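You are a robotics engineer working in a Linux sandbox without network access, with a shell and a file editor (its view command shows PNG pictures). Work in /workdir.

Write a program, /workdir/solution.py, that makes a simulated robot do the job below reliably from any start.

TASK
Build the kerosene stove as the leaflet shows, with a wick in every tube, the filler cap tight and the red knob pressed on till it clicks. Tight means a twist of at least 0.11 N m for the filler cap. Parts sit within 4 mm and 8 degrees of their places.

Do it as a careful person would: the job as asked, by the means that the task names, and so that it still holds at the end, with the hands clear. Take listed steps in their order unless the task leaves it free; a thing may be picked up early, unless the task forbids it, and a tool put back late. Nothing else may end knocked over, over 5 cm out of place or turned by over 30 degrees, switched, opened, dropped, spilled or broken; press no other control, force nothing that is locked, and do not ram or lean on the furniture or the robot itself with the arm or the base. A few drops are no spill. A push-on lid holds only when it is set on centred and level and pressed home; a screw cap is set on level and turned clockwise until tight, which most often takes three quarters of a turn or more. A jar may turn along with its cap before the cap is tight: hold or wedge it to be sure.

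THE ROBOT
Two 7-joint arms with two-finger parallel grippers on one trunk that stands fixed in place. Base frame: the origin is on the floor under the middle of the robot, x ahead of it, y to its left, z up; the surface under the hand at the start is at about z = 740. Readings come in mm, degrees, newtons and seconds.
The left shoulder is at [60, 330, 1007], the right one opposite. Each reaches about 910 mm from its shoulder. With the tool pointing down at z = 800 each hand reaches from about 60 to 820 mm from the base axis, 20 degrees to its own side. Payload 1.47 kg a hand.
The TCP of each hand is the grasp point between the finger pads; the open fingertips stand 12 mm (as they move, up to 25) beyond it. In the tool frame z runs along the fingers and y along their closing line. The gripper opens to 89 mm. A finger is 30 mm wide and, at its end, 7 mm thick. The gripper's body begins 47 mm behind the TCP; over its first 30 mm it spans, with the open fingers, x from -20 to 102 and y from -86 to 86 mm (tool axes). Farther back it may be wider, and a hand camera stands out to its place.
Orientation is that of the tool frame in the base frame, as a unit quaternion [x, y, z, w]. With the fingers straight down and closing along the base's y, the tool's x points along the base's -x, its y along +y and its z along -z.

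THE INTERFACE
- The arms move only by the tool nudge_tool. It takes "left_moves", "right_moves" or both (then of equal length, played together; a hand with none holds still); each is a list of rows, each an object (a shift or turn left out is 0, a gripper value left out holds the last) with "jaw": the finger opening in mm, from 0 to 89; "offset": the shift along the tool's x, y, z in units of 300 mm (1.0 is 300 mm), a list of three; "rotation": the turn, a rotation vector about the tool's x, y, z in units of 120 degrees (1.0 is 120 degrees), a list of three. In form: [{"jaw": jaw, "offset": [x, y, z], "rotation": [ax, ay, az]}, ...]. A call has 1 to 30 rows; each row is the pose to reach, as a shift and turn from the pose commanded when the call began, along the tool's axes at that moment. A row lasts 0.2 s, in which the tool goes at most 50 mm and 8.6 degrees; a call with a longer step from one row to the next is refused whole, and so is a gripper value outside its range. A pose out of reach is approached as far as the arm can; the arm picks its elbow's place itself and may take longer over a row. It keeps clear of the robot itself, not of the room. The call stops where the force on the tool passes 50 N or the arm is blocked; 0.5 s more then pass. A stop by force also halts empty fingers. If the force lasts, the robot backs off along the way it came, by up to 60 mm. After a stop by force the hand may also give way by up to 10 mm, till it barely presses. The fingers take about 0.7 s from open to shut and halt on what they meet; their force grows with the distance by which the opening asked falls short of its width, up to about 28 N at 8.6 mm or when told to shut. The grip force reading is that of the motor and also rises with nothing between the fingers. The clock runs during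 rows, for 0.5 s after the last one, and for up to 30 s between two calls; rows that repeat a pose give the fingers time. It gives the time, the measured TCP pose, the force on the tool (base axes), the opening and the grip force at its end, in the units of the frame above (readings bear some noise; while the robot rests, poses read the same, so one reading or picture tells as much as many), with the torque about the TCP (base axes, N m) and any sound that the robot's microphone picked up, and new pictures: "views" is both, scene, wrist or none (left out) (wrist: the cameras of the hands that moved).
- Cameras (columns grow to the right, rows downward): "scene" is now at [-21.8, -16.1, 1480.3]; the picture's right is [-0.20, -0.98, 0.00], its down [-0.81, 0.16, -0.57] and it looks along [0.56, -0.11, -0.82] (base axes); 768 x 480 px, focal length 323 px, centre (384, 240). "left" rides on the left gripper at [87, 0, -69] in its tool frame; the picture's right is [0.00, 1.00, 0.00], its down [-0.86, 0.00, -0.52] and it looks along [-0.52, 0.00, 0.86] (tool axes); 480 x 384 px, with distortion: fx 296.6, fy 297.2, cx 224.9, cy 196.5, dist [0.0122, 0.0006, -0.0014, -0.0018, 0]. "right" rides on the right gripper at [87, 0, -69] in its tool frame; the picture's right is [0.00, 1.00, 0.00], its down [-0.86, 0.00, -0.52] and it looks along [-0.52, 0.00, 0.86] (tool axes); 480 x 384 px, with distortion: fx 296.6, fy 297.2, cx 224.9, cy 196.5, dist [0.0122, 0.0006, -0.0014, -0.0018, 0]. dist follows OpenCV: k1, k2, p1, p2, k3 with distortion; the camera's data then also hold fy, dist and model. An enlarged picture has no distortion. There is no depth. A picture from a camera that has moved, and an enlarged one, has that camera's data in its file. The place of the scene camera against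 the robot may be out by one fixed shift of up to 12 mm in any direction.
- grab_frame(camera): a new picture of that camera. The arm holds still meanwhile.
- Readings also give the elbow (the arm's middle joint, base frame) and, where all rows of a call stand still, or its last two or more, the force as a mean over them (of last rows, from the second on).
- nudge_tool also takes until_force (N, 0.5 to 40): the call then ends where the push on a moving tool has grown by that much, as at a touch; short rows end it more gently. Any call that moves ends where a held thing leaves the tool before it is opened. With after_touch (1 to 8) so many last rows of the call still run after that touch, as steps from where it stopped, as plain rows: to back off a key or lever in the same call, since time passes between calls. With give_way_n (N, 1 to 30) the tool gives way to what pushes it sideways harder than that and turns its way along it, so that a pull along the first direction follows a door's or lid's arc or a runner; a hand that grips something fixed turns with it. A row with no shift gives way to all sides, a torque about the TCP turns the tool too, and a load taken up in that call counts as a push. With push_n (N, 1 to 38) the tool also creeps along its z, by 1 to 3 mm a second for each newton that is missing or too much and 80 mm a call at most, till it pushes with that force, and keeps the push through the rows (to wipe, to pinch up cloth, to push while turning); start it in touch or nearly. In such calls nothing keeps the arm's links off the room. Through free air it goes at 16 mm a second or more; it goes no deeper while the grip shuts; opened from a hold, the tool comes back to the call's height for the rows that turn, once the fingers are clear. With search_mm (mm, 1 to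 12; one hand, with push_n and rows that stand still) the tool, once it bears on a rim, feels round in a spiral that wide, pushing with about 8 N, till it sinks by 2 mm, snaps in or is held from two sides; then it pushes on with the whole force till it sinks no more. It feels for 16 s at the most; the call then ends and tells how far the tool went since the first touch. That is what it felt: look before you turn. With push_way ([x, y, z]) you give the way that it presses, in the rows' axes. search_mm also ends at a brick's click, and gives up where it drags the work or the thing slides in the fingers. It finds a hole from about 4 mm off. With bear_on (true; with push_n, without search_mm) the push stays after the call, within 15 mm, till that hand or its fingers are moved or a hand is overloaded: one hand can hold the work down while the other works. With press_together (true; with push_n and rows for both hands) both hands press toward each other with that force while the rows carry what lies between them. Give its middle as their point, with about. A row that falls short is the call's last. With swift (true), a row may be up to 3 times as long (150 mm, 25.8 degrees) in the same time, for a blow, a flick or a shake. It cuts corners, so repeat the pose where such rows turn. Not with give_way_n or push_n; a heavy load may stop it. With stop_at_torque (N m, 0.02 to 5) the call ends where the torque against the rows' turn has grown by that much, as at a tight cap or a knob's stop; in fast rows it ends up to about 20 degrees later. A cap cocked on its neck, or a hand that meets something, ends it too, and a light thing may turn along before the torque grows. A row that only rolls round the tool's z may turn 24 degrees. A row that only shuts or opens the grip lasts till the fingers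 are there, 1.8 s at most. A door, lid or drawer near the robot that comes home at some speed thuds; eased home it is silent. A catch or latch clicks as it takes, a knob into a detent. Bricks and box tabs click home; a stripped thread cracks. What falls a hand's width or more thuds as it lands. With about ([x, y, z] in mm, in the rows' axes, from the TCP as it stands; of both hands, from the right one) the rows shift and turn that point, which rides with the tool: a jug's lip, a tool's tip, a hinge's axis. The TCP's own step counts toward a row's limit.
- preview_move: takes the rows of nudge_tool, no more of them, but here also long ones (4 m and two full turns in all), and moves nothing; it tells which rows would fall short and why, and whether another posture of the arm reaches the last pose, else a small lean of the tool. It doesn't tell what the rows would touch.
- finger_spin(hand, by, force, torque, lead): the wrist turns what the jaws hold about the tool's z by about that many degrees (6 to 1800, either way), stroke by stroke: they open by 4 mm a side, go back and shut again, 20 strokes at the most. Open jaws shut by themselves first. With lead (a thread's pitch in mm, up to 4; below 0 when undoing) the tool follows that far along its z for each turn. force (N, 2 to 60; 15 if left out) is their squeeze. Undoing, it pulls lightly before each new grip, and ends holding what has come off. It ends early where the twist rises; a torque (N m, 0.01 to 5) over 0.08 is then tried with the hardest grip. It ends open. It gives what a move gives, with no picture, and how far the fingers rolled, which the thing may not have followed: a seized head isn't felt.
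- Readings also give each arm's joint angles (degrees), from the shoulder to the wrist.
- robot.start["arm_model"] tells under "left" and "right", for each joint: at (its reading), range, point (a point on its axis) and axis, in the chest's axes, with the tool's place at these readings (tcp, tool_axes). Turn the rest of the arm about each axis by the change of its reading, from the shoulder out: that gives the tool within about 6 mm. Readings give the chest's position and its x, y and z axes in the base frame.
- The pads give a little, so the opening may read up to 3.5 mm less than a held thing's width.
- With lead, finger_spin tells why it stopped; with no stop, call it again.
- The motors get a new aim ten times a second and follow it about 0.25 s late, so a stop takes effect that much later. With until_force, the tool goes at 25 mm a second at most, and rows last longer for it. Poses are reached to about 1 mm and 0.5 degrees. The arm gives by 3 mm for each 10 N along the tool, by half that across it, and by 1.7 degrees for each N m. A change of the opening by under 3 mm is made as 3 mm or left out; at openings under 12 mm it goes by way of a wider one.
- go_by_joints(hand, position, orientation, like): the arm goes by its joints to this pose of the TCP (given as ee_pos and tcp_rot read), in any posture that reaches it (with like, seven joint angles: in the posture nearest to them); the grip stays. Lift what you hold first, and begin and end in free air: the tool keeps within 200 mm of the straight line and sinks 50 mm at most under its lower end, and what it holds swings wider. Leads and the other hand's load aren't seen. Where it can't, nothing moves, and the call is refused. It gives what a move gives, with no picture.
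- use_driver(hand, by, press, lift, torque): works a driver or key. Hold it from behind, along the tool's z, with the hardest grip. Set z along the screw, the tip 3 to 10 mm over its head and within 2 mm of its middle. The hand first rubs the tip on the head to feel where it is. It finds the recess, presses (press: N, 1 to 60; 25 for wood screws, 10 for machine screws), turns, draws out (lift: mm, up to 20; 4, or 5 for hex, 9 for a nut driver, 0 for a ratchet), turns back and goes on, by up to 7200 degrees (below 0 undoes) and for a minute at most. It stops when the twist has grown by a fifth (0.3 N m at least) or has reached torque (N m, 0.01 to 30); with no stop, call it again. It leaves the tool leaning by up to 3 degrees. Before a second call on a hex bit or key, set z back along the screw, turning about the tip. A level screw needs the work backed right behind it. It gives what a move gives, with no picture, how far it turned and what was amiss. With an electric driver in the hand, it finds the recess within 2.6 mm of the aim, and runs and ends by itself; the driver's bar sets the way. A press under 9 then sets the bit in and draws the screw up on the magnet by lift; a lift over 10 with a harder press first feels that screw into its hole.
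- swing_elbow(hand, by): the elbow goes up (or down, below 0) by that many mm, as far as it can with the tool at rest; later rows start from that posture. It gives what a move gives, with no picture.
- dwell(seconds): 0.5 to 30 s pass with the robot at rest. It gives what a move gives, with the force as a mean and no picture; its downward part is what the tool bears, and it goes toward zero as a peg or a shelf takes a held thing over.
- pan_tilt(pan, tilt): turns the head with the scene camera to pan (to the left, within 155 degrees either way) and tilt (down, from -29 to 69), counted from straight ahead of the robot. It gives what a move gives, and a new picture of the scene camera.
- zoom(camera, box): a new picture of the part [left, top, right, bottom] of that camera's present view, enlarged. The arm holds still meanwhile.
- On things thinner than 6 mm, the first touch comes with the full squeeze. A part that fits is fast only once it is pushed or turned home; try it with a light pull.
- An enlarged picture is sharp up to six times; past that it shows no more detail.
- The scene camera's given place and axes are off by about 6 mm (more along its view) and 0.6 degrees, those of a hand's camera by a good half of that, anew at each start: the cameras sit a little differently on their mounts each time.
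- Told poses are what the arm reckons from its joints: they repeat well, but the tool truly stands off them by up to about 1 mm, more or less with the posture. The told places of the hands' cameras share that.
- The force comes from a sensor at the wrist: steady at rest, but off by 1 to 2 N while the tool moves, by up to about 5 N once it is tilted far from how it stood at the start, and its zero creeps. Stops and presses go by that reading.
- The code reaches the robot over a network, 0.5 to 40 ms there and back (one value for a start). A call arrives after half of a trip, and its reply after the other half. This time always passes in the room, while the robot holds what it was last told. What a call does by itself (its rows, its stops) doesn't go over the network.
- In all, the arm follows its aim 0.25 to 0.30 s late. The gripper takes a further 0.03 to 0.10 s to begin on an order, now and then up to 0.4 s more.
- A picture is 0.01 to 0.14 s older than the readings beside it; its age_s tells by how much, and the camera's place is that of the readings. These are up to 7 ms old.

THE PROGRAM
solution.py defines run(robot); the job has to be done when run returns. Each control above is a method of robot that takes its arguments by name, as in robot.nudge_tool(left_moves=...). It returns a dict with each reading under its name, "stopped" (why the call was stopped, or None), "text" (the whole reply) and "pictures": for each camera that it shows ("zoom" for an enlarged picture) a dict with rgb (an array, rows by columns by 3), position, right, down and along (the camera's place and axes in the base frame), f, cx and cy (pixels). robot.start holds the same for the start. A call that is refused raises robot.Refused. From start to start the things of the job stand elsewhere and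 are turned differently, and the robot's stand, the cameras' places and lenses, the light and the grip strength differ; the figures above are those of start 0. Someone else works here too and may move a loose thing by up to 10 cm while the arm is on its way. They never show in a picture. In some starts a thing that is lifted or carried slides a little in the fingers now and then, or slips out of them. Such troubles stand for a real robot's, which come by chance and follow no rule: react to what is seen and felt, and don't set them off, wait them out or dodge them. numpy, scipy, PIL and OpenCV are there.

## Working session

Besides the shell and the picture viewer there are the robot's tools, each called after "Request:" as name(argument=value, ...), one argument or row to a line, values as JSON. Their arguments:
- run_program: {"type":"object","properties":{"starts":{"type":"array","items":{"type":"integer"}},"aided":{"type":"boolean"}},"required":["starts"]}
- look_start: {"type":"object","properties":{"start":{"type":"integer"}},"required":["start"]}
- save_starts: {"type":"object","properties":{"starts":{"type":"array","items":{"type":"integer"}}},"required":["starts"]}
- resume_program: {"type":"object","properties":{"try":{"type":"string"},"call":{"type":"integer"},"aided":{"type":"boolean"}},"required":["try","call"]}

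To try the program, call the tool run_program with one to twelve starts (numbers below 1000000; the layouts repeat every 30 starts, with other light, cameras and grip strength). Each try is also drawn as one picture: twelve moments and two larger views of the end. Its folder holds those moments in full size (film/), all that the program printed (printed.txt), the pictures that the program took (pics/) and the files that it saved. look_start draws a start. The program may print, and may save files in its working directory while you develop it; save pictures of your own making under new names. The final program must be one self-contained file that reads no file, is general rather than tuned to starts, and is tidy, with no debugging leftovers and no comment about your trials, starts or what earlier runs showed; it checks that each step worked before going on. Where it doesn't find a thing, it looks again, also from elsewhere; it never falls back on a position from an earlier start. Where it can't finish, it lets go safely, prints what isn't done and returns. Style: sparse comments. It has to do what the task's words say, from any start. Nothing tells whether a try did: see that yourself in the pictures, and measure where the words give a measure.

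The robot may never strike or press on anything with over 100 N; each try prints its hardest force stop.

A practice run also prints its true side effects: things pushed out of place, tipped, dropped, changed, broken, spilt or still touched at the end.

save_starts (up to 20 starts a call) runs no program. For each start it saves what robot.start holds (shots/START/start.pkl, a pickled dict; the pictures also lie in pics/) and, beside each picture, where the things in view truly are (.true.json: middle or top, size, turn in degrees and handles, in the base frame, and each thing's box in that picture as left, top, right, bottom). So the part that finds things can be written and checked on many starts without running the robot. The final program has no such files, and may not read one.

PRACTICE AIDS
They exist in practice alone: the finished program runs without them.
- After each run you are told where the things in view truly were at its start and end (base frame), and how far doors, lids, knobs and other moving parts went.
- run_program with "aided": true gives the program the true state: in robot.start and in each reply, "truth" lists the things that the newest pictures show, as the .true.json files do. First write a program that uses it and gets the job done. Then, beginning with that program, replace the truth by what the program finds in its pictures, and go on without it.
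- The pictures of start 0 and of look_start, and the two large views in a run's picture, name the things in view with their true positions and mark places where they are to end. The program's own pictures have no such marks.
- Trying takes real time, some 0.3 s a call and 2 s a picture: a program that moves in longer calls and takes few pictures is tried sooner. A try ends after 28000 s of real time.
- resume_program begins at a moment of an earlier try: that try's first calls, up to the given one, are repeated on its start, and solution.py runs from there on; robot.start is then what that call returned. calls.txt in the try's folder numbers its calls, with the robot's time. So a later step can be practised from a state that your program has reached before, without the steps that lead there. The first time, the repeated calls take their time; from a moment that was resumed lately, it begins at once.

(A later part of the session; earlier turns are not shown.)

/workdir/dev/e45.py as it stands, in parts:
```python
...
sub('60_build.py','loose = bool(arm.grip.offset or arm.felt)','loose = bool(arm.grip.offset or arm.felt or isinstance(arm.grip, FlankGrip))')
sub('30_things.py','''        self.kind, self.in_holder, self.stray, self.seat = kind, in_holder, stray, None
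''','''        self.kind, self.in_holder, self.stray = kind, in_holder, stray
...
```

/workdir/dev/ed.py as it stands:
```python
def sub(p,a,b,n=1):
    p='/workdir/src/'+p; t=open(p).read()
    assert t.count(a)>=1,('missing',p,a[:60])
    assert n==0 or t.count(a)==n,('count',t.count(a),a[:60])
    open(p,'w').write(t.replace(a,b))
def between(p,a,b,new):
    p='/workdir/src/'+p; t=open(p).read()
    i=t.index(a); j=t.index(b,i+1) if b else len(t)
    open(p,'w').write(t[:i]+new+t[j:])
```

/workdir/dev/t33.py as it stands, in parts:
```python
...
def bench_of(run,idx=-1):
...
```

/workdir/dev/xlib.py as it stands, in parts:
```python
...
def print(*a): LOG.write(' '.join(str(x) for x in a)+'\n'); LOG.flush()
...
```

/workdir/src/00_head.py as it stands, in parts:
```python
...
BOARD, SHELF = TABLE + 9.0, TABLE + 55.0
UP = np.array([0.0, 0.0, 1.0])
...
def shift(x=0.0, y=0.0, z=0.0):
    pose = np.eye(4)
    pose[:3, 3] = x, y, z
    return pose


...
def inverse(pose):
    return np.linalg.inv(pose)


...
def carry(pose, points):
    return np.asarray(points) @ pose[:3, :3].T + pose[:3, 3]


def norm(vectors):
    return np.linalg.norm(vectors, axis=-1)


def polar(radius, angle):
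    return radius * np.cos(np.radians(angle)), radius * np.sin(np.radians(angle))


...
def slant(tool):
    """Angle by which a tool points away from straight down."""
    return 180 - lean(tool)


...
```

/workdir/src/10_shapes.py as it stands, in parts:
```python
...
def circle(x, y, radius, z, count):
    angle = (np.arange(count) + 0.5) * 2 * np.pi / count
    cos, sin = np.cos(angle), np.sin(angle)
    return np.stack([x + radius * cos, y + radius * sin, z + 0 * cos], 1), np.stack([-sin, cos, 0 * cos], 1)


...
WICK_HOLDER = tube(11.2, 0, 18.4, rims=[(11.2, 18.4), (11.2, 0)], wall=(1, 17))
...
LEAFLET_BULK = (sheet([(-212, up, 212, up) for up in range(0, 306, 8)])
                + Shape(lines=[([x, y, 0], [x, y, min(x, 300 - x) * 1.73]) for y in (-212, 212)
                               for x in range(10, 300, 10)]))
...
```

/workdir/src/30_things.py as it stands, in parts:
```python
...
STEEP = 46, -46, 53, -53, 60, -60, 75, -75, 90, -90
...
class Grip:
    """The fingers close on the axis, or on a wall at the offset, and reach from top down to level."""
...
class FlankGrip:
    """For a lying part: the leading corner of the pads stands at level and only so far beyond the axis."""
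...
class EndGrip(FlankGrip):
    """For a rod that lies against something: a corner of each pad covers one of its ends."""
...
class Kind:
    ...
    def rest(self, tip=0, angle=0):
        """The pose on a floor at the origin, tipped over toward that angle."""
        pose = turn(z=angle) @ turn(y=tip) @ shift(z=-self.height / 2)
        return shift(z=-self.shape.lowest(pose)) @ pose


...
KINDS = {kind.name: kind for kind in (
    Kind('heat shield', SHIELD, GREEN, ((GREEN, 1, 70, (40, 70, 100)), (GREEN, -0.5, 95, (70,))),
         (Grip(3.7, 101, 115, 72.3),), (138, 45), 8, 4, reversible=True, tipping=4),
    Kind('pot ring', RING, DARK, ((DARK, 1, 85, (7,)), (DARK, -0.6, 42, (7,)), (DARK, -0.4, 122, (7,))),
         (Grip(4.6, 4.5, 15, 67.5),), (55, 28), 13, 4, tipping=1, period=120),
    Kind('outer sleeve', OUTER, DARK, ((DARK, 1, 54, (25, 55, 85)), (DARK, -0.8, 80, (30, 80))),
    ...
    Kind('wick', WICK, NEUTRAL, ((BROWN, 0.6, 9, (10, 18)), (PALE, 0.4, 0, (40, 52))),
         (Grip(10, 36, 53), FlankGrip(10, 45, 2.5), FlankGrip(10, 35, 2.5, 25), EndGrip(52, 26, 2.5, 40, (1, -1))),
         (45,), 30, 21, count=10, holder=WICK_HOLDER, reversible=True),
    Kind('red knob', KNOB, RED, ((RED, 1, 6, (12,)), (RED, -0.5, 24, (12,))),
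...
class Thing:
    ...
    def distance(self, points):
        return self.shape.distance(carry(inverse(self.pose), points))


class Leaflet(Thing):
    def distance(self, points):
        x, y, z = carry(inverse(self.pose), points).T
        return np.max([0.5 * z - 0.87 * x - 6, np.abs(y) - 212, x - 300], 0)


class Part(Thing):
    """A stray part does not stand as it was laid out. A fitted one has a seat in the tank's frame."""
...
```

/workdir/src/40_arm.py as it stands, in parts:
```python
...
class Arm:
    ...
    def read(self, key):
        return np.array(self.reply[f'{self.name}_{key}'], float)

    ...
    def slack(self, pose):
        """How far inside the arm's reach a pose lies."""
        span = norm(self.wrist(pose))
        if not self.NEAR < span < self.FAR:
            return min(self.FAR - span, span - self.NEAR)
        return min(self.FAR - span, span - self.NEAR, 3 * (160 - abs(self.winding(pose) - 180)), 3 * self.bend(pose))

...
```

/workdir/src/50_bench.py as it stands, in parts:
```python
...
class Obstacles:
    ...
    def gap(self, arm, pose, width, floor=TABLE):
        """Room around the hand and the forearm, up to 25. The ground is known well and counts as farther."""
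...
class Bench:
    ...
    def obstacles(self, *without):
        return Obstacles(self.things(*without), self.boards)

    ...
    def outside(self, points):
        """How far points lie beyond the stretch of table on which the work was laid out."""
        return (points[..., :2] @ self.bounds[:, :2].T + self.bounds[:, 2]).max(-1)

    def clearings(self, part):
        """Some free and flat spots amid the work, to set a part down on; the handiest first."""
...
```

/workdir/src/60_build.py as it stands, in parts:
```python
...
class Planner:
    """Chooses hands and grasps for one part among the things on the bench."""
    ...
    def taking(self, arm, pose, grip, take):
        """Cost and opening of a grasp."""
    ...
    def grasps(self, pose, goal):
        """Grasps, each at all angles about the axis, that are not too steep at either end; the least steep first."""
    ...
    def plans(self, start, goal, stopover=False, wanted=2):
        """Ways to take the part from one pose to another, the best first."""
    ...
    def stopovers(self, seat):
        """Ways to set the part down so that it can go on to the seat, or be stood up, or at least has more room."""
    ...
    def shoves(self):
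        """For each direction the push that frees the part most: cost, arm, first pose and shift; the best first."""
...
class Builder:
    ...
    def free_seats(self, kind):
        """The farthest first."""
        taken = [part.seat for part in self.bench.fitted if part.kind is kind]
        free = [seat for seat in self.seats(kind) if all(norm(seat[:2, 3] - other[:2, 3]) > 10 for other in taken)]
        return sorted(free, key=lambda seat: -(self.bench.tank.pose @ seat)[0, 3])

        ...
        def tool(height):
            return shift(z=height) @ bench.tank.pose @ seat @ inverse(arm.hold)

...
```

View /workdir/view/a.png

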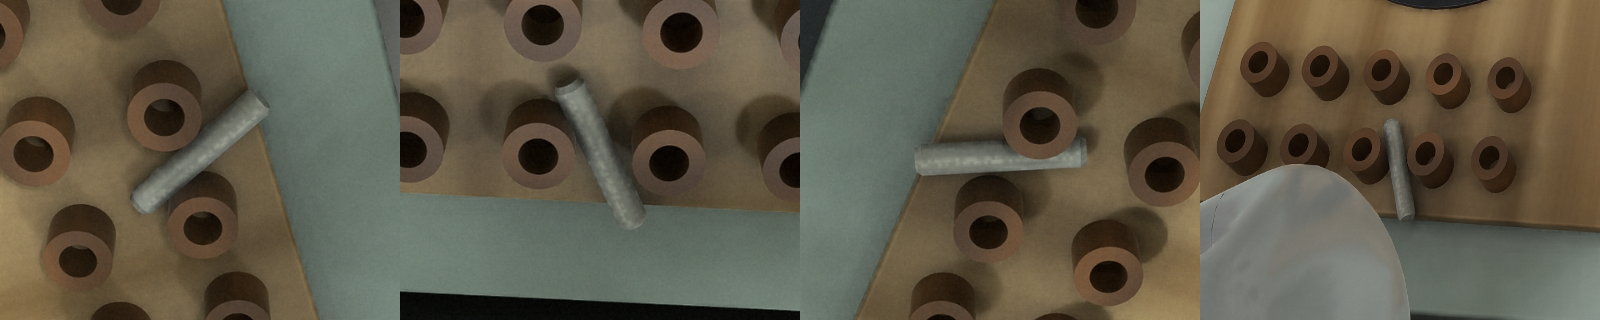

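```bash
cd /workdir && cat > dev/t52.py <<'E'
__name__='x'
exec(open('/workdir/dev/t33.py').read())
b=bench_of('031_start165'); kind=KINDS['wick']
B=Builder.__new__(Builder); B.bench=b
b.loose=[p for p in b.loose if p.kind is not kind]
print([ (t.pose[:3,3]) for t in b.fixtures])
part=Part(kind,shift(239.4,355.4,749)@kind.rest(90,26.8),stray=True); b.loose.append(part)
seat=b.tank.pose@B.free_seats(kind)[0]
pl=Planner(b,part)
print('clear',b.clearings(part),'outside',b.outside(part.middle))
for base,least,pose,grip,takes in pl.grasps(part.pose,shift(430,0,740)@kind.rest(90,0)):
    take=min(takes,key=lambda t:slant(pose@t)); tool=pose@take
    row=[]
    for arm in b.arms:
        ts=[t for t in takes if slant(pose@t)<slant(tool)+1]
        row.append((arm.name[0],[round(arm.slack(pose@t)) for t in ts],round(pl.obstacles.gap(arm,tool,19,749),1),round(min(pl.taking(arm,pose,grip,t)[0] for t in takes),1)))
    print(type(grip).__name__,grip.level,'slant %.0f'%slant(tool),tool[:3,3],row)
E
python3 dev/t52.py
```

```text
[array([633.8, 291.8, 742.5]), array([ 250.6, -129.8,  748.4]), array([ 294.8, -129.2,  748.4]), array([ 339.1, -129.4,  748.3]), array([287. , 294.3, 749.5]), array([244.6, 294.7, 749.3]), array([286.2, 374.5, 749.6]), array([286.4, 414.4, 749.7]), array([286.1, 334.6, 749.6]), array([286.3, 454.3, 749.7]), array([244.2, 374.5, 749.9]), array([244.4, 414.6, 749.8]), array([244.3, 334.5, 749.5]), array([244.3, 454.3, 749.9])]
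clear [array([571.1, -30.7, 740. ]), array([231.1, -30.7, 740. ]), array([ 481.1, -220.7,  749. ]), array([231.1,  99.3, 740. ])] outside -20.345632266788385
Grip 36 slant 44 [273.  372.4 760.5] [('l', [171, 178, 167], np.float64(-68.0), inf), ('r', [-163, -141, -186], np.float64(-68.0), inf)]
Grip 36 slant 44 [205.8 338.4 760.5] [('l', [-130, -132, -114], np.float64(-68.0), inf), ('r', [26, 54, -4], np.float64(-68.0), inf)]
Grip 36 slant 51 [273.6 372.7 760.7] [('l', [199, 205, 196], np.float64(-111.5), inf), ('r', [-184, -165, -205], np.float64(-111.5), inf)]
Grip 36 slant 51 [205.2 338.1 760.7] [('l', [-112, -120, -96], np.float64(-111.5), inf), ('r', [8, 33, -19], np.float64(-111.5), inf)]
Grip 36 slant 44 [273.  372.4 760.5] [('l', [-14, -13, -12], np.float64(-53.5), inf), ('r', [-186, -163, -141], np.float64(-53.5), inf)]
Grip 36 slant 44 [205.8 338.4 760.5] [('l', [-114, -130, -132], np.float64(-53.5), inf), ('r', [-4, 26, 54], np.float64(-53.5), inf)]
FlankGrip 45 slant 0 [242.3 356.9 775.6] [('l', [-51], np.float64(-6.1), inf), ('r', [1], np.float64(-6.1), inf)]
FlankGrip 45 slant 0 [236.5 353.9 775.6] [('l', [-57], np.float64(-3.8), inf), ('r', [5], np.float64(-3.8), inf)]
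Grip 36 slant 59 [273.7 372.7 761.3] [('l', [230, 235, 227], np.float64(-157.3), inf), ('r', [-207, -191, -224], np.float64(-157.3), inf)]
Grip 36 slant 59 [205.1 338.1 761.3] [('l', [-82, -88, -70], np.float64(-157.3), inf), ('r', [-10, 10, -33], np.float64(-157.3), inf)]
Grip 36 slant 51 [273.6 372.7 760.7] [('l', [-14, -13, -13], np.float64(-50.3), inf), ('r', [-205, -184, -165], np.float64(-50.3), inf)]
Grip 36 slant 51 [205.2 338.1 760.7] [('l', [-96, -112, -120], np.float64(-50.3), inf), ('r', [-19, 8, 33], np.float64(-50.3), inf)]
FlankGrip 45 slant 0 [242.3 356.9 775.6] [('l', [-51], np.float64(-6.1), inf), ('r', [1], np.float64(-6.1), inf)]
FlankGrip 45 slant 0 [236.5 353.9 775.6] [('l', [-57], np.float64(-3.8), inf), ('r', [5], np.float64(-3.8), inf)]
Grip 36 slant 59 [273.7 372.7 761.3] [('l', [-14, -14, -13], np.float64(-44.0), inf), ('r', [-224, -207, -191], np.float64(-44.0), inf)]
Grip 36 slant 59 [205.1 338.1 761.3] [('l', [-70, -82, -88], np.float64(-44.0), inf), ('r', [-33, -10, 10], np.float64(-44.0), inf)]
FlankGrip 35 slant 0 [233.4 352.4 775.6] [('l', [-60], np.float64(-3.8), inf), ('r', [8], np.float64(-3.8), inf)]
FlankGrip 35 slant 0 [245.4 358.4 775.6] [('l', [-47], np.float64(-5.6), inf), ('r', [-1], np.float64(-5.6), inf)]
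FlankGrip 45 slant 15 [248.4 359.9 778.8] [('l', [21], np.float64(-5.4), inf), ('r', [-49], np.float64(-5.4), inf)]
FlankGrip 45 slant 15 [230.4 350.9 778.8] [('l', [-120], np.float64(-3.8), inf), ('r', [49], np.float64(-3.8), inf)]
FlankGrip 35 slant 0 [233.4 352.4 775.6] [('l', [-60], np.float64(-3.8), inf), ('r', [8], np.float64(-3.8), inf)]
FlankGrip 35 slant 0 [245.4 358.4 775.6] [('l', [-47], np.float64(-5.6), inf), ('r', [-1], np.float64(-5.6), inf)]
FlankGrip 45 slant 15 [248.4 359.9 778.8] [('l', [-7], np.float64(-5.4), inf), ('r', [-49], np.float64(-5.4), inf)]
FlankGrip 45 slant 15 [230.4 350.9 778.8] [('l', [-120], np.float64(-3.8), inf), ('r', [49], np.float64(-3.8), inf)]
FlankGrip 35 slant 15 [239.5 355.4 778.8] [('l', [12], np.float64(-3.8), inf), ('r', [-42], np.float64(-3.8), inf)]
FlankGrip 35 slant 15 [239.3 355.4 778.8] [('l', [-111], np.float64(-6.1), inf), ('r', [43], np.float64(-6.1), inf)]
FlankGrip 45 slant 30 [254.9 363.3 780.1] [('l', [93], np.float64(-5.0), inf), ('r', [-103], np.float64(-5.0), inf)]
FlankGrip 45 slant 30 [223.9 347.5 780.1] [('l', [-130], np.float64(-4.5), inf), ('r', [75], np.float64(-4.5), inf)]
FlankGrip 45 slant 37 [258.1 364.8 780.1] [('l', [125], np.float64(-4.4), inf), ('r', [-127], np.float64(-4.4), inf)]
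FlankGrip 45 slant 37 [220.7 346.  780.1] [('l', [-131], np.float64(-4.4), inf), ('r', [52], np.float64(-4.4), inf)]
FlankGrip 35 slant 15 [239.5 355.4 778.8] [('l', [-4], np.float64(-3.8), inf), ('r', [-42], np.float64(-3.8), inf)]
FlankGrip 35 slant 15 [239.3 355.4 778.8] [('l', [-111], np.float64(-6.1), inf), ('r', [43], np.float64(-6.1), inf)]
FlankGrip 45 slant 30 [254.9 363.3 780.1] [('l', [-9], np.float64(-5.0), inf), ('r', [-103], np.float64(-5.0), inf)]
FlankGrip 45 slant 30 [223.9 347.5 780.1] [('l', [-130], np.float64(-4.5), inf), ('r', [75], np.float64(-4.5), inf)]
FlankGrip 45 slant 44 [261.2 366.4 779.6] [('l', [157, 165, 153], np.float64(-10.9), inf), ('r', [-152, -127, -178], np.float64(-10.9), inf)]
FlankGrip 45 slant 44 [217.6 344.4 779.6] [('l', [-141, -131, -125], np.float64(-10.9), inf), ('r', [31, 58, -1], np.float64(-10.9), inf)]
FlankGrip 35 slant 30 [246.  358.7 780.1] [('l', [83], np.float64(-4.5), inf), ('r', [-95], np.float64(-4.5), inf)]
FlankGrip 35 slant 30 [232.8 352.1 780.1] [('l', [-127], np.float64(-3.8), inf), ('r', [77], np.float64(-3.8), inf)]
FlankGrip 45 slant 37 [258.1 364.8 780.1] [('l', [-10], np.float64(-4.4), inf), ('r', [-127], np.float64(-4.4), inf)]
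FlankGrip 45 slant 37 [220.7 346.  780.1] [('l', [-131], np.float64(-4.4), inf), ('r', [52], np.float64(-4.4), inf)]
FlankGrip 45 slant 51 [264.2 367.9 778.7] [('l', [187, 194, 184], np.float64(-57.5), inf), ('r', [-175, -154, -198], np.float64(-57.5), inf)]
FlankGrip 45 slant 51 [214.6 342.9 778.7] [('l', [-130, -139, -109], np.float64(-57.5), inf), ('r', [11, 36, -17], np.float64(-57.5), inf)]
FlankGrip 35 slant 37 [249.1 360.3 780.1] [('l', [115], np.float64(-4.4), inf), ('r', [-120], np.float64(-4.4), inf)]
FlankGrip 35 slant 37 [229.7 350.5 780.1] [('l', [-125], np.float64(-3.8), inf), ('r', [53], np.float64(-3.8), inf)]
FlankGrip 45 slant 44 [261.2 366.4 779.6] [('l', [-14, -10, -7], np.float64(-3.1), inf), ('r', [-178, -152, -127], np.float64(-3.1), inf)]
FlankGrip 45 slant 44 [217.6 344.4 779.6] [('l', [-125, -141, -131], np.float64(-3.2), inf), ('r', [-1, 31, 58], np.float64(-3.2), inf)]
FlankGrip 35 slant 30 [246.  358.7 780.1] [('l', [-6], np.float64(-4.5), inf), ('r', [-95], np.float64(-4.5), inf)]
FlankGrip 35 slant 30 [232.8 352.1 780.1] [('l', [-127], np.float64(-3.8), inf), ('r', [77], np.float64(-3.8), inf)]
EndGrip 26 slant 0 [233.4 366.9 773.4] [('l', [-58], np.float64(-5.7), inf), ('r', [-6], np.float64(-5.7), inf)]
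EndGrip 26 slant 0 [245.4 343.9 773.4] [('l', [-49], np.float64(-5.2), inf), ('r', [13], np.float64(-5.2), inf)]
FlankGrip 35 slant 44 [252.2 361.9 779.6] [('l', [147, 156, 143], np.float64(-10.9), inf), ('r', [-144, -119, -170], np.float64(-10.9), inf)]
FlankGrip 35 slant 44 [226.6 348.9 779.6] [('l', [-134, -121, -125], np.float64(-10.9), inf), ('r', [31, 59, 0], np.float64(-10.9), inf)]
FlankGrip 45 slant 59 [267.5 369.6 777.2] [('l', [221, 226, 218], np.float64(-109.6), inf), ('r', [-200, -183, -219], np.float64(-109.6), inf)]
FlankGrip 45 slant 59 [211.3 341.2 777.2] [('l', [-98, -105, -83], np.float64(-109.6), inf), ('r', [-8, 12, -32], np.float64(-109.6), inf)]
FlankGrip 45 slant 51 [264.2 367.9 778.7] [('l', [-15, -11, -8], np.float64(-3.1), inf), ('r', [-198, -175, -154], np.float64(-3.1), inf)]
FlankGrip 45 slant 51 [214.6 342.9 778.7] [('l', [-109, -130, -139], np.float64(-3.2), inf), ('r', [-17, 11, 36], np.float64(-3.2), inf)]
FlankGrip 35 slant 37 [249.1 360.3 780.1] [('l', [-7], np.float64(-4.4), inf), ('r', [-120], np.float64(-4.4), inf)]
FlankGrip 35 slant 37 [229.7 350.5 780.1] [('l', [-125], np.float64(-3.8), inf), ('r', [53], np.float64(-3.8), inf)]
FlankGrip 35 slant 51 [255.2 363.4 778.7] [('l', [178, 185, 174], np.float64(-57.5), inf), ('r', [-167, -146, -190], np.float64(-57.5), inf)]
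FlankGrip 35 slant 51 [223.6 347.4 778.7] [('l', [-131, -137, -112], np.float64(-57.5), inf), ('r', [11, 36, -17], np.float64(-57.5), inf)]
EndGrip 26 slant 0 [245.1 343.7 773.4] [('l', [-50], np.float64(-4.8), inf), ('r', [13], np.float64(-4.8), inf)]
EndGrip 26 slant 0 [233.7 367.1 773.4] [('l', [-57], np.float64(-5.3), inf), ('r', [-7], np.float64(-5.3), inf)]
FlankGrip 35 slant 44 [252.2 361.9 779.6] [('l', [-12, -8, -4], np.float64(-3.1), inf), ('r', [-170, -144, -119], np.float64(-3.1), inf)]
FlankGrip 35 slant 44 [226.6 348.9 779.6] [('l', [-125, -134, -121], np.float64(-3.2), inf), ('r', [0, 31, 59], np.float64(-3.2), inf)]
FlankGrip 45 slant 59 [267.5 369.6 777.2] [('l', [-15, -12, -9], np.float64(-4.3), inf), ('r', [-219, -200, -183], np.float64(-4.3), inf)]
FlankGrip 45 slant 59 [211.3 341.2 777.2] [('l', [-83, -98, -105], np.float64(-3.2), inf), ('r', [-32, -8, 12], np.float64(-3.2), inf)]
FlankGrip 35 slant 59 [258.5 365.1 777.2] [('l', [211, 217, 208], np.float64(-109.6), inf), ('r', [-192, -174, -211], np.float64(-109.6), inf)]
FlankGrip 35 slant 59 [220.3 345.7 777.2] [('l', [-103, -110, -88], np.float64(-109.6), inf), ('r', [-9, 11, -32], np.float64(-109.6), inf)]
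FlankGrip 35 slant 51 [255.2 363.4 778.7] [('l', [-12, -9, -5], np.float64(-4.3), inf), ('r', [-190, -167, -146], np.float64(-4.3), inf)]
FlankGrip 35 slant 51 [223.6 347.4 778.7] [('l', [-112, -131, -137], np.float64(-3.2), inf), ('r', [-17, 11, 36], np.float64(-3.2), inf)]
FlankGrip 35 slant 59 [258.5 365.1 777.2] [('l', [-13, -10, -6], np.float64(-4.9), inf), ('r', [-211, -192, -174], np.float64(-4.9), inf)]
FlankGrip 35 slant 59 [220.3 345.7 777.2] [('l', [-88, -103, -110], np.float64(-3.6), inf), ('r', [-32, -9, 11], np.float64(-3.6), inf)]
```

```bash
cd /workdir && python3 - <<'E'
import sys; sys.path.insert(0,'dev')
from ed import *
sub('30_things.py',"""         (Grip(10, 36, 53), FlankGrip(10, 45, 2.5), FlankGrip(10, 35, 2.5, 25), EndGrip(52, 26, 2.5, 40, (1, -1))),
""","""         (Grip(10, 36, 53), FlankGrip(10, 45, 2.5), FlankGrip(10, 35, 2.5, 25), EndGrip(52, 26, 2.5, 40, (1, -1)),
          FlankGrip(10, 14, 2.5, 30, STEEP[4:]), FlankGrip(10, 7, 2.5, 45, STEEP[4:])),
""")
E
cat > dev/t53.py <<'E'
__name__='x'
exec(open('/workdir/dev/t33.py').read())
run,count=sys.argv[1],int(sys.argv[2])
b=bench_of(run); kind=KINDS['wick']
B=Builder.__new__(Builder); B.bench=b
b.loose=[p for p in b.loose if p.kind is not kind]
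H=np.array([t.pose[:2,3] for t in b.fixtures if t.shape is not LEAFLET_BULK and t.pose[1,3]>b.tank.pose[1,3]])
seat=b.tank.pose@B.free_seats(kind)[0]
rng=np.random.default_rng(2); ob=b.obstacles(); tree=cKDTree(b.boards[:,:2]); done=0; stuck=[]
cases=[(239.4,355.4,26.8)]*('165' in run)
while done<count:
    x,y,ang=cases.pop() if cases else (*rng.uniform(H.min(0)-25,H.max(0)+25),rng.uniform(0,180))
    part=Part(kind,shift(x,y,BOARD)@kind.rest(90,ang),stray=True)
    if kind.shape.distance(carry(inverse(part.pose),ob.points)).min()<-1 or tree.query([x,y])[0]>3: continue
    if min(Thing(WICK_HOLDER,shift(*h,BOARD)).distance(carry(part.pose,np.outer(np.arange(5,50,3),UP))).min() for h in H)<4: continue
    done+=1; t=time.time(); story=[]
    for step in range(4):
        pl=Planner(b,part); plans=pl.plans(part.pose,seat)
        if plans: story.append(f'direct {plans[0].cost:.0f}'); break
        p=next(pl.stopovers(seat),None)
        if p: story.append(f'stopover {p.cost:.0f} {type(p.grip).__name__}{p.grip.level} {p.arm.name} slant {slant(p.pose@p.take):.0f}'); break
        s=pl.shoves(); s=s and s[0]
        if not s: story.append('STUCK'); stuck.append((x,y,ang)); break
        way=s[3][:3,3]; story.append(f'shove {norm(way):.0f} ax{abs(way@part.pose[:3,2])/norm(way):.0f} slant{slant(s[2]):.0f}')
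        part.pose=shift(*way*(1-10/norm(way)))@part.pose
    print('%.0f %.0f %.0f'%(x,y,ang),story,'%.0fs'%(time.time()-t),flush=True)
im=np.full((700,500,3),255,np.uint8); o=H.min(0)-50
P=lambda p:tuple(int(v) for v in (np.array(p[:2])-o)*2.5)
for h in H: cv2.circle(im,P(h),28,(0,80,160),2)
for x,y,a in stuck: cv2.line(im,P(np.array([x,y])+polar(21,a)),P(np.array([x,y])-polar(21,a)),(200,0,0),3)
cv2.imwrite(f'/workdir/view/s_{run}.png',im); print('stuck',len(stuck),'of',count)
E
(python3 dev/t53.py 031_start165 30 > /tmp/a.txt 2>&1 &  python3 dev/t53.py 031_start166 30 > /tmp/b.txt 2>&1; wait); cat /tmp/a.txt /tmp/b.txt
```

```text
259 410 76 ['STUCK'] 9s
260 457 110 ['stopover 124 FlankGrip7 left slant 0'] 26s
229 277 126 ['direct 76'] 3s
255 474 107 ['direct 47'] 2s
230 273 150 ['stopover 106 EndGrip26 right slant 0'] 26s
228 364 88 ['STUCK'] 9s
310 363 57 ['direct 63'] 2s
308 282 38 ['direct 47'] 2s
257 474 109 ['direct 47'] 3s
219 460 121 ['direct 47'] 3s
308 419 133 ['direct 53'] 3s
309 326 47 ['direct 56'] 3s
307 302 93 ['stopover 106 EndGrip26 left slant 0'] 27s
309 342 121 ['direct 67'] 2s
311 472 178 ['direct 49'] 4s
223 400 89 ['stopover 115 EndGrip26 left slant 20'] 24s
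279 315 169 ['STUCK'] 10s
224 379 46 ['stopover 120 FlankGrip14 right slant 0'] 27s
264 408 98 ['STUCK'] 9s
270 402 88 ['STUCK'] 9s
309 447 93 ['stopover 103 EndGrip26 left slant 0'] 26s
254 477 132 ['direct 48'] 3s
220 460 43 ['direct 69'] 2s
221 280 118 ['direct 65'] 3s
279 275 15 ['stopover 109 EndGrip26 right slant 0'] 30s
298 306 144 ['stopover 109 FlankGrip14 left slant 0'] 30s
312 277 76 ['direct 53'] 5s
280 436 7 ['STUCK'] 9s
309 290 79 ['stopover 106 EndGrip26 left slant 0'] 32s
302 432 174 ['direct 61'] 2s
stuck 6 of 30
Traceback (most recent call last):
  File "/workdir/dev/t53.py", line 12, in <module>
    x,y,ang=cases.pop() if cases else (*rng.uniform(H.min(0)-25,H.max(0)+25),rng.uniform(0,180))
                                                    ~~~~~^^^
ValueError: zero-size array to reduction operation minimum which has no identity
```

```bash
cd /workdir && awk '/==== heat shield go 0/{f=1} /==== leg go 0/{if(f) exit} f' runs/031_start178/log.txt | grep -v -E 'preview|way |untwist|noted|tank q' | cut -c1-190 | head -70
```

```text
==== heat shield go 0 t 784 cpu 113
plan heat shield cost 18.9 right slant 17 22 wind 81 77 open 20 level 101 stopover False cpu 117
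    play22 t 794.0 r [427.2, -469.5, 912.4] y60 l18 F [0.1, 0.6, -0.4] Tz 0.01 w 20.1 q [-3, -5, -8, 131, -18, 62, 117] b58 e [ 0.4  0.3 -0.5] 
  fit117 refit q 0.73 [('r', 203, 0.69), ('s', 290, 0.76)] at [ 487.36 -496.32  745.63] d [ 1.07 -1.03  0.76] rot [ 0.  -0.1 -0. ] lean 5.5 sd [0.34 0.32 0.28 0.07 0.07]
    play3 t 795.7 r [428.1, -470.8, 913.6] y60 l18 F [0.2, 0.7, -0.4] Tz 0.01 w 20.1 q [-3, -5, -9, 131, -18, 62, 116] b58 e [0.6 0.1 0.1] 
    play10 t 798.2 r [428.0, -466.8, 877.3] y60 l18 F [0.1, 0.6, -0.6] Tz 0.02 w 20.1 q [-3, -1, -8, 134, -19, 56, 118] b53 e [ 0.5  0.7 -0.4] 
    play3 t 799.6 r [428.3, -467.6, 877.2] y60 l18 F [-0.2, 0.6, -0.5] Tz 0.02 w 3.7 q [-3, -1, -9, 134, -19, 57, 118] b53 e [ 0.8 -0.1 -0.5] 
    play5 t 801.2 r [428.2, -467.3, 922.7] y60 l17 F [0.2, 0.5, -2.5] Tz 0.01 w 3.7 q [-3, -5, -8, 130, -18, 64, 116] b60 e [0.7 0.2 0. ] 
spin cost 15.8 rise 0.0 spin 230
    play29 t 807.8 r [452.3, -61.9, 1062.1] y112 l22 F [0.1, 0.6, -1.8] Tz -0.01 w 3.7 q [21, 5, 24, 96, -21, 88, 116] b70 e [ 0.5 -0.3  0.3] 
  slides [(0.79, 0.78), (0.79, 0.79), (0.75, 0.75), (0.55, 0.47), (0.49, 0.42), (0.79, 0.78), (0.79, 0.78)]
  fit120 held q 0.79 [('r', 221, 0.84), ('s', 205, 0.76)] at [523.51 -41.3  938.16] d [ 2.22 -0.85  5.  ] rot [ 0.1 -1.2 -0. ] lean 1.0 sd [0.13 0.15 0.28 0.07 0.07]
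    play5 t 811.2 r [451.8, -60.5, 1059.0] y112 l21 F [0.0, 0.8, -1.9] Tz -0.02 w 3.7 q [21, 6, 24, 95, -21, 89, 116] b71 e [ 0.2 -0.1  0.8] 
  slides [(0.8, 0.8), (0.8, 0.8), (0.81, 0.8), (0.7, 0.7), (0.5, 0.44), (0.8, 0.8), (0.8, 0.79)]
  fit123 held q 0.81 [('r', 217, 0.87), ('s', 210, 0.76)] at [520.53 -40.28 933.26] d [ 0.02 -0.2  -0.37] rot [-0.  -0.1  0. ] lean 0.2 sd [0.13 0.15 0.3  0.07 0.07]
    play5 t 814.7 r [451.8, -60.7, 1059.4] y112 l21 F [0.0, 0.8, -2.0] Tz -0.02 w 3.7 q [21, 6, 24, 95, -21, 89, 116] b71 e [-0.  -0.3  0.7] 
spin cost inf rise 0 spin 0
TROUBLE the heat shield cannot be set down as it is held
==== heat shield go 1 t 815 cpu 121
    play3 t 816.2 l [330.7, 369.7, 1150.3] y-90 l0 F [-0.7, -0.2, -0.6] Tz 0.01 w 29.6 q [-13, -36, 3, 118, 2, 97, 79] b82 e [ 0.7 -0.3  0.3] 
    play24 t 821.7 r [331.0, -371.0, 1150.1] y90 l0 F [0.3, 0.6, -2.3] Tz 0.0 w 3.7 q [6, -36, -9, 118, -5, 98, 88] b82 e [ 1.  -1.   0.1] 
spin cost inf rise 0 spin 0
TROUBLE the heat shield cannot be set down as it is held
==== heat shield go 2 t 822 cpu 122
    play23 t 827.7 r [488.5, -313.0, 919.6] y90 l21 F [-0.1, 0.7, -2.2] Tz 0.01 w 3.7 q [8, 0, 3, 126, -23, 62, 114] b54 e [ 0.   0.1 -0.1] 
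    play10 t 830.3 r [488.3, -313.3, 879.6] y90 l21 F [-0.3, 0.8, -2.1] Tz 0.03 w 3.7 q [8, 3, 3, 129, -25, 56, 117] b49 e [-0.2 -0.2 -0.1] 
    play17 t 831.9 r [489.3, -312.5, 875.6] y90 l21 F [0.0, 0.7, -0.1] Tz 0.02 w 3.7 q [8, 3, 3, 129, -25, 55, 117] b48 e [ 0.8  0.6 25.9] ["stopped in row 5 (right hand): the force on the t
    play3 t 833.3 r [489.2, -312.5, 875.6] y90 l21 F [-0.3, 0.8, -0.2] Tz 0.03 w 11.9 q [8, 3, 3, 129, -25, 55, 117] b48 e [-0.1  0.   0. ] 
    play7 t 835.3 r [488.9, -312.7, 914.8] y90 l21 F [-0.4, 0.6, -0.1] Tz 0.03 w 11.9 q [8, 0, 3, 126, -23, 61, 114] b54 e [-0.4 -0.1  0.1] 
    play3 t 836.6 r [488.9, -312.7, 914.8] y90 l21 F [-0.3, 0.5, -0.2] Tz 0.02 w 29.9 q [8, 0, 3, 126, -23, 61, 114] b54 e [-0.4 -0.1  0.1] 
    play16 t 840.5 r [329.4, -369.8, 1150.1] y90 l0 F [0.3, 0.5, -0.1] Tz 0.0 w 29.9 q [5, -37, -8, 118, -5, 98, 88] b82 e [-0.6  0.2  0.1] 
    play23 t 846.8 r [482.8, -262.0, 1150.0] y-102 l0 F [0.1, 0.5, -0.1] Tz 0.01 w 29.9 q [41, -8, -28, 94, -4, 92, -65] b87 e [-0.1 -0.7  0. ] 
    play12 t 849.8 r [519.2, -235.6, 1104.4] y-64 l0 F [0.3, 0.7, 0.1] Tz 0.01 w 29.9 q [41, -1, -29, 95, 0, 85, -103] b86 e [-0.1 -0.1 -0.5] 
    play19 t 854.4 r [653.3, -309.3, 1104.4] y-174 l0 F [0.3, 0.7, 0.1] Tz 0.01 w 29.9 q [26, 33, -44, 55, 22, 98, -15] b84 e [-0.3 -0.2 -0.5] 
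    play19 t 859.0 r [537.9, -410.8, 1105.1] y76 l0 F [0.4, 0.7, 0.0] Tz 0.01 w 29.9 q [67, 10, -84, 92, 10, 86, 86] b86 e [-0.6 -0.6  0.2] 
    play13 t 862.3 r [329.3, -370.0, 1150.4] y90 l0 F [0.4, 0.5, -0.1] Tz 0.01 w 29.9 q [52, -48, -31, 116, -23, 106, 114] b82 e [-0.7  0.   0.4] 
    elbow 40 t 863.7 r [329.6, -369.6, 1150.1] y90 l0 F [0.5, 0.9, 0.2] Tz 0.01 w 29.9 q [14, -38, -13, 118, -8, 99, 92] b82 e [-0.4  0.4  0.1] 
heat shield [(0.33, 0.82)]
    play23 t 871.4 r [483.0, -261.6, 1149.8] y-102 l0 F [0.2, 0.7, 0.1] Tz 0.01 w 29.9 q [55, -10, -40, 94, -6, 93, -62] b87 e [-0.4 -0.3 -0.2] 
    play12 t 874.4 r [519.3, -235.6, 1102.9] y-64 l0 F [0.3, 0.6, 0.0] Tz 0.01 w 29.9 q [55, -2, -42, 96, -1, 85, -103] b85 e [-0.6 -0.1  0. ] 
    play19 t 879.0 r [654.2, -309.5, 1102.4] y-174 l0 F [0.1, 0.6, 0.0] Tz 0.0 w 29.9 q [31, 38, -57, 54, 31, 101, -18] b84 e [-0.  -0.3 -0.5] 
    elbow 20 t 880.5 r [654.1, -309.6, 1102.3] y-174 l0 F [0.4, 0.5, 0.0] Tz 0.01 w 29.9 q [31, 37, -56, 54, 30, 100, -18] b84 e [-0.1 -0.4 -0.6] 
    play21 t 885.5 r [329.0, -369.9, 1149.9] y90 l0 F [0.3, 0.6, -0.2] Tz 0.0 w 29.9 q [42, -45, -27, 117, -19, 103, 107] b82 e [-1.   0.1 -0.1] 
    elbow 27 t 886.8 r [329.4, -370.2, 1149.8] y90 l0 F [0.3, 0.9, 0.1] Tz -0.01 w 29.9 q [11, -37, -12, 118, -7, 98, 91] b82 e [-0.6 -0.2 -0.2] 
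    play13 t 890.0 r [537.9, -410.4, 1102.8] y76 l0 F [0.4, 0.6, 0.0] Tz 0.0 w 29.9 q [8, 2, -18, 92, 0, 85, 93] b86 e [-1.1 -0.2 -0.1] 
    play13 t 893.3 r [329.1, -370.2, 1150.1] y90 l0 F [0.5, 0.7, 0.1] Tz 0.0 w 29.9 q [11, -37, -11, 118, -7, 98, 91] b82 e [-0.9 -0.2  0.1] 
   examined heat shield q 0.81 [ 560.9  -318.79  805.77]
   heat shield [ 560.9  -318.79  805.77] lean 0.1 axis [-0.  0.  1.]
plan heat shield cost 21.7 right slant 12 12 wind 76 78 open 20 level 101 stopover False cpu 130
    play16 t 901.6 r [489.1, -303.2, 911.3] y80 l12 F [0.1, 0.9, 0.0] Tz 0.0 w 20.1 q [10, 0, -1, 127, -13, 58, 116] b56 e [-1.1 -0.4 -0.3] 
  fit124 refit q 0.75 [('r', 226, 0.73), ('s', 285, 0.76)] at [ 561.82 -319.3   748.72] d [ 0.87 -0.47  0.44] rot [ 0.  -0.1  0. ] lean 0.1 sd [0.29 0.24 0.16 0.06 0.06]
    play3 t 903.3 r [490.4, -303.4, 911.3] y80 l12 F [0.2, 0.8, -0.2] Tz 0.0 w 20.1 q [10, 0, -1, 127, -13, 58, 116] b56 e [-0.4 -0.1 -0.6] 
    play10 t 905.9 r [490.4, -304.0, 876.1] y80 l12 F [0.3, 0.8, 0.0] Tz 0.0 w 20.1 q [9, 2, -1, 129, -14, 52, 117] b50 e [-0.5 -0.7  0.2] 
    play3 t 907.2 r [490.4, -303.9, 876.2] y80 l12 F [0.3, 1.5, 0.0] Tz 0.02 w 3.7 q [9, 2, -1, 129, -14, 52, 117] b50 e [-0.5 -0.6  0.3] 
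    play5 t 908.8 r [490.7, -303.8, 921.1] y80 l12 F [0.3, 0.8, -2.0] Tz 0.0 w 3.7 q [9, -1, -1, 126, -13, 59, 116] b57 e [-0.2 -0.5  0.2] 
spin cost 19.4 rise 0.0 spin 210
    play22 t 914.0 r [451.4, -64.4, 1060.1] y111 l12 F [0.2, 0.6, -1.8] Tz 0.0 w 4.1 q [24, 1, 16, 99, -11, 82, 110] b76 e [-0.2  0.3 -0.3] 
  slides [(0.8, 0.8), (0.79, 0.79), (0.79, 0.79), (0.79, 0.78), (0.58, 0.56), (0.8, 0.8), (0.81, 0.81)]
  fit127 held q 0.81 [('r', 246, 0.81), ('s', 213, 0.8)] at [518.5  -42.27 930.42] d [-1.48 -1.37 -2.34] rot [-0.6  0.9 -0. ] lean 1.1 sd [0.11 0.14 0.28 0.07 0.06]
    play5 t 917.1 r [451.2, -64.7, 1060.8] y112 l12 F [0.1, 0.8, -1.6] Tz -0.01 w 4.1 q [24, 0, 16, 100, -11, 81, 110] b76 e [ 0.2 -0.6 -0.6] 
  slides [(0.8, 0.8), (0.82, 0.82), (0.79, 0.79), (0.79, 0.79), (0.48, 0.43), (0.8, 0.8), (0.8, 0.79)]
  fit130 held q 0.82 [('r', 249, 0.84), ('s', 209, 0.8)] at [519.94 -41.74 932.5 ] d [-0.11  0.39  0.38] rot [0.2 0.  0. ] lean 0.2 sd [0.11 0.14 0.29 0.07 0.07]
    play5 t 920.3 r [451.1, -64.1, 1060.3] y112 l12 F [0.3, 0.7, -1.7] Tz -0.01 w 4.1 q [24, 0, 16, 100, -11, 81, 110] b76 e [-0.  -0.5 -0.7] 
    play21 t 925.1 r [450.9, -64.5, 967.7] y112 l12 F [0.4, 1.2, -1.6] Tz -0.03 w 4.1 q [23, 2, 15, 113, -13, 67, 114] b64 e [-0.2 -0.9 -0.3] 
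  slides [(0.82, 0.82), (0.82, 0.82), (0.82, 0.82), (0.6, 0.57), (0.6, 0.55), (0.82, 0.82), (0.82, 0.82)]
  fit133 held q 0.82 [('r', 214, 0.82), ('s', 195, 0.84)] at [519.86 -41.58 838.72] d [ 0.22 -0.04 -0.68] rot [-0.1  0.   0. ] lean 0.3 sd [0.12 0.15 0.35 0.11 0.06]
    play5 t 928.3 r [450.9, -64.4, 967.8] y112 l12 F [0.3, 1.0, -1.6] Tz -0.02 w 4.1 q [23, 2, 15, 113, -13, 67, 114] b64 e [-0.5  0.  -0.9] 
    play9 t 930.7 r [451.5, -65.0, 935.2] y112 l12 F [0.4, 0.9, -1.6] Tz -0.03 w 4.1 q [23, 4, 15, 117, -14, 62, 115] b59 e [ 0.1 -0.6 -0.5] 
    play9 t 933.0 r [451.2, -64.9, 927.4] y112 l12 F [0.5, 0.7, -1.6] Tz -0.04 w 3.7 q [23, 5, 15, 117, -15, 61, 115] b58 e [-0.2 -0.5 -0.3] 
    play4 t 934.4 r [451.0, -64.9, 922.0] y112 l12 F [0.6, 1.0, -1.5] Tz -0.02 w 3.7 q [23, 5, 15, 118, -15, 60, 116] b57 e [-0.4 -0.5 -0.7] 
```

```bash
cd /workdir && grep -n -E '====|TROUBLE' runs/031_start178/log.txt | tail -8; n=$(grep -n 'leg does not go' runs/031_start178/log.txt | cut -d: -f1); awk -v n=$n 'NR<=n' runs/031_start178/log.txt | tac | awk '{print} /====/{exit}' | tac | grep -v -E 'preview|way |untwist|noted|play[0-9]+ ' | cut -c1-200 | head -60
```

```text
716:TROUBLE the heat shield cannot be set down as it is held
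717:==== heat shield go 2 t 822 cpu 122
809:==== leg go 0 t 938 cpu 136
1041:TROUBLE the leg does not go onto its seat
1042:==== leg go 1 t 1185 cpu 149
1079:==== leg go 0 t 1230 cpu 153
1113:==== leg go 0 t 1265 cpu 158
1147:==== pot ring go 0 t 1305 cpu 162
==== leg go 0 t 938 cpu 136
plan leg cost 1.7 right slant 0 0 wind 155 154 open 30 level 103 stopover False cpu 138
  fit137 refit q 0.71 [('r', 196, 0.63), ('s', 217, 0.78)] at [ 420.15 -232.35  748.89] d [-0.68 -0.05  0.19] rot [ 0.   0.2 -0. ] lean 0.0 sd [0.54 0.36 0.19 0.07 0.08]
spin cost 0.9 rise 0.0 spin 190
  fit138 tank q 0.65 [('r', 404, 0.66)] at [519.   -40.26 738.8 ] d [-1.76  0.61 -1.2 ] rot [-0.  -0.   0.5] lean 0.0 sd [0.39 0.42 0.28 0.   0.  ]
  fit139 tank q 0.84 [('s', 299, 0.86)] at [520.48 -40.06 738.3 ] d [ 1.48  0.2  -1.7 ] rot [-0.  -0.  -0.2] lean 0.0 sd [0.71 1.03 0.74 0.   0.  ]
  slides [(0.8, 0.79), (0.69, 0.55), (0.68, 0.54), (0.68, 0.54), (0.7, 0.55)]
  fit140 held q 0.80 [('r', 178, 0.85), ('s', 82, 0.65)] at [614.96 -38.77 840.44] d [0.5  0.34 0.76] rot [-0.1  0.1  0. ] lean 0.4 sd [0.32 0.13 0.25 0.08 0.18]
lowered to 30.3 peck 0 off [-0.   -0.66]
lowered to 30.3 peck 1 off [ 0.2  -0.32]
lowered to 30.2 peck 2 off [-0.7   0.39]
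lowered to 30.1 peck 3 off [0.3  0.18]
lowered to 30.2 peck 4 off [0.29 0.09]
lowered to 30.2 peck 5 off [0.11 0.14]
lowered to 30.2 peck 6 off [-0.31  0.23]
  fit141 tank q 0.68 [('r', 409, 0.69)] at [518.96 -40.1  738.98] d [-0.04  0.17 -1.02] rot [-0. -0. -0.] lean 0.0 sd [0.37 0.41 0.27 0.   0.  ]
  fit142 tank q 0.84 [('s', 304, 0.86)] at [520.51 -39.98 738.2 ] d [ 1.55  0.12 -1.8 ] rot [-0.  -0.  -0.2] lean 0.0 sd [0.71 1.03 0.74 0.   0.  ]
  slides [(0.79, 0.78), (0.67, 0.57), (0.59, 0.35), (0.63, 0.32), (0.64, 0.31), (0.79, 0.78), (0.79, 0.78)]
  fit143 held q 0.79 [('r', 173, 0.85), ('s', 76, 0.63)] at [609.48 -36.54 839.85] d [-1.57 -0.47  0.  ] rot [-0.1  0.8 -0. ] lean 1.1 sd [0.32 0.13 0.26 0.08 0.19]
  fit144 tank q 0.65 [('r', 411, 0.66)] at [519.27 -40.17 739.03] d [ 0.31 -0.07 -0.97] rot [-0.  -0.   0.1] lean 0.0 sd [0.38 0.41 0.27 0.   0.  ]
  fit145 tank q 0.85 [('s', 305, 0.86)] at [520.51 -39.99 738.25] d [ 1.24  0.17 -1.75] rot [-0.  -0.  -0.2] lean 0.0 sd [0.7  1.01 0.73 0.   0.  ]
  slides [(0.78, 0.77), (0.67, 0.61), (0.65, 0.41), (0.68, 0.38), (0.67, 0.33), (0.78, 0.77), (0.78, 0.77)]
  fit146 held q 0.78 [('r', 173, 0.84), ('s', 76, 0.65)] at [612.38 -36.6  840.32] d [ 0.61 -0.15  0.18] rot [-0.  -0.1 -0. ] lean 0.3 sd [0.32 0.13 0.26 0.08 0.19]
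lowered to 30.3 peck 0 off [ 0.08 -0.67]
lowered to 30.4 peck 1 off [-0.52  0.48]
lowered to 30.3 peck 2 off [-0.22 -0.02]
lowered to 30.5 peck 3 off [ 0.49 -0.12]
lowered to 30.4 peck 4 off [-0.23 -0.22]
lowered to 30.4 peck 5 off [ 0.39 -0.07]
lowered to 30.5 peck 6 off [-0.23  0.33]
lowered to 30.3 peck 7 off [-0.12 -0.38]
lowered to 30.6 peck 8 off [-0.52  0.14]
lowered to 30.6 peck 9 off [ 0.11 -0.09]
lowered to 30.5 peck 10 off [-0.55  0.05]
lowered to 30.3 peck 11 off [0.86 0.35]
lowered to 30.4 peck 12 off [-0.1  -0.19]
lowered to 30.3 peck 13 off [ 0.1  -0.25]
lowered to 30.4 peck 14 off [-0.34  0.01]
lowered to 30.2 peck 15 off [-0.3   0.06]
lowered to 30.5 peck 16 off [-0.24 -0.1 ]
lowered to 30.1 peck 17 off [ 0.19 -0.07]
lowered to 30.6 peck 18 off [0.27 0.43]
  fit147 tank q 0.66 [('r', 407, 0.67)] at [519.09 -40.2  739.12] d [-0.18 -0.03 -0.88] rot [-0. -0. -0.] lean 0.0 sd [0.38 0.42 0.27 0.   0.  ]
  fit148 tank q 0.84 [('s', 305, 0.86)] at [520.53 -40.01 738.3 ] d [ 1.45  0.19 -1.7 ] rot [-0.  -0.  -0.1] lean 0.0 sd [0.7  1.01 0.73 0.   0.  ]
  slides [(0.76, 0.75), (0.66, 0.56), (0.63, 0.35), (0.62, 0.31), (0.58, 0.25), (0.79, 0.78), (0.8, 0.78)]
  fit149 held q 0.80 [('r', 173, 0.86), ('s', 73, 0.68)] at [609.03 -34.73 839.72] d [-3.43  0.23 -0.  ] rot [-0.   1.7  0. ] lean 1.8 sd [0.33 0.13 0.28 0.08 0.19]
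  fit150 tank q 0.66 [('r', 402, 0.67)] at [518.99 -39.93 738.9 ] d [-0.1   0.27 -1.1 ] rot [-0. -0.  0.] lean 0.0 sd [0.38 0.41 0.27 0.   0.  ]
  fit151 tank q 0.85 [('s', 305, 0.86)] at [520.55 -39.95 738.28] d [ 1.56 -0.03 -1.72] rot [-0.  -0.  -0.2] lean 0.0 sd [0.71 1.02 0.74 0.   0.  ]
  slides [(0.72, 0.72), (0.69, 0.6), (0.67, 0.43), (0.68, 0.38), (0.68, 0.35), (0.78, 0.77), (0.78, 0.77)]
  fit152 held q 0.78 [('r', 188, 0.83), ('s', 73, 0.66)] at [613.   -37.02 840.02] d [ 0.2   0.07 -0.08] rot [-0.1 -0.1  0. ] lean 0.1 sd [0.33 0.13 0.31 0.09 0.19]
lowered to 30.5 peck 0 off [ 0.06 -0.07]
lowered to 30.2 peck 1 off [-0.54  0.08]
lowered to 30.1 peck 2 off [-0.14 -0.01]
lowered to 30.2 peck 3 off [ 0.07 -0.02]
lowered to 30.4 peck 4 off [ 0.25 -0.02]
lowered to 30.2 peck 5 off [-0.33  0.13]
lowered to 30.4 peck 6 off [-0.05 -0.07]
lowered to 30.4 peck 7 off [0.46 0.32]
lowered to 30.3 peck 8 off [-0.54 -0.46]
lowered to 30.2 peck 9 off [-0.51  0.21]
```

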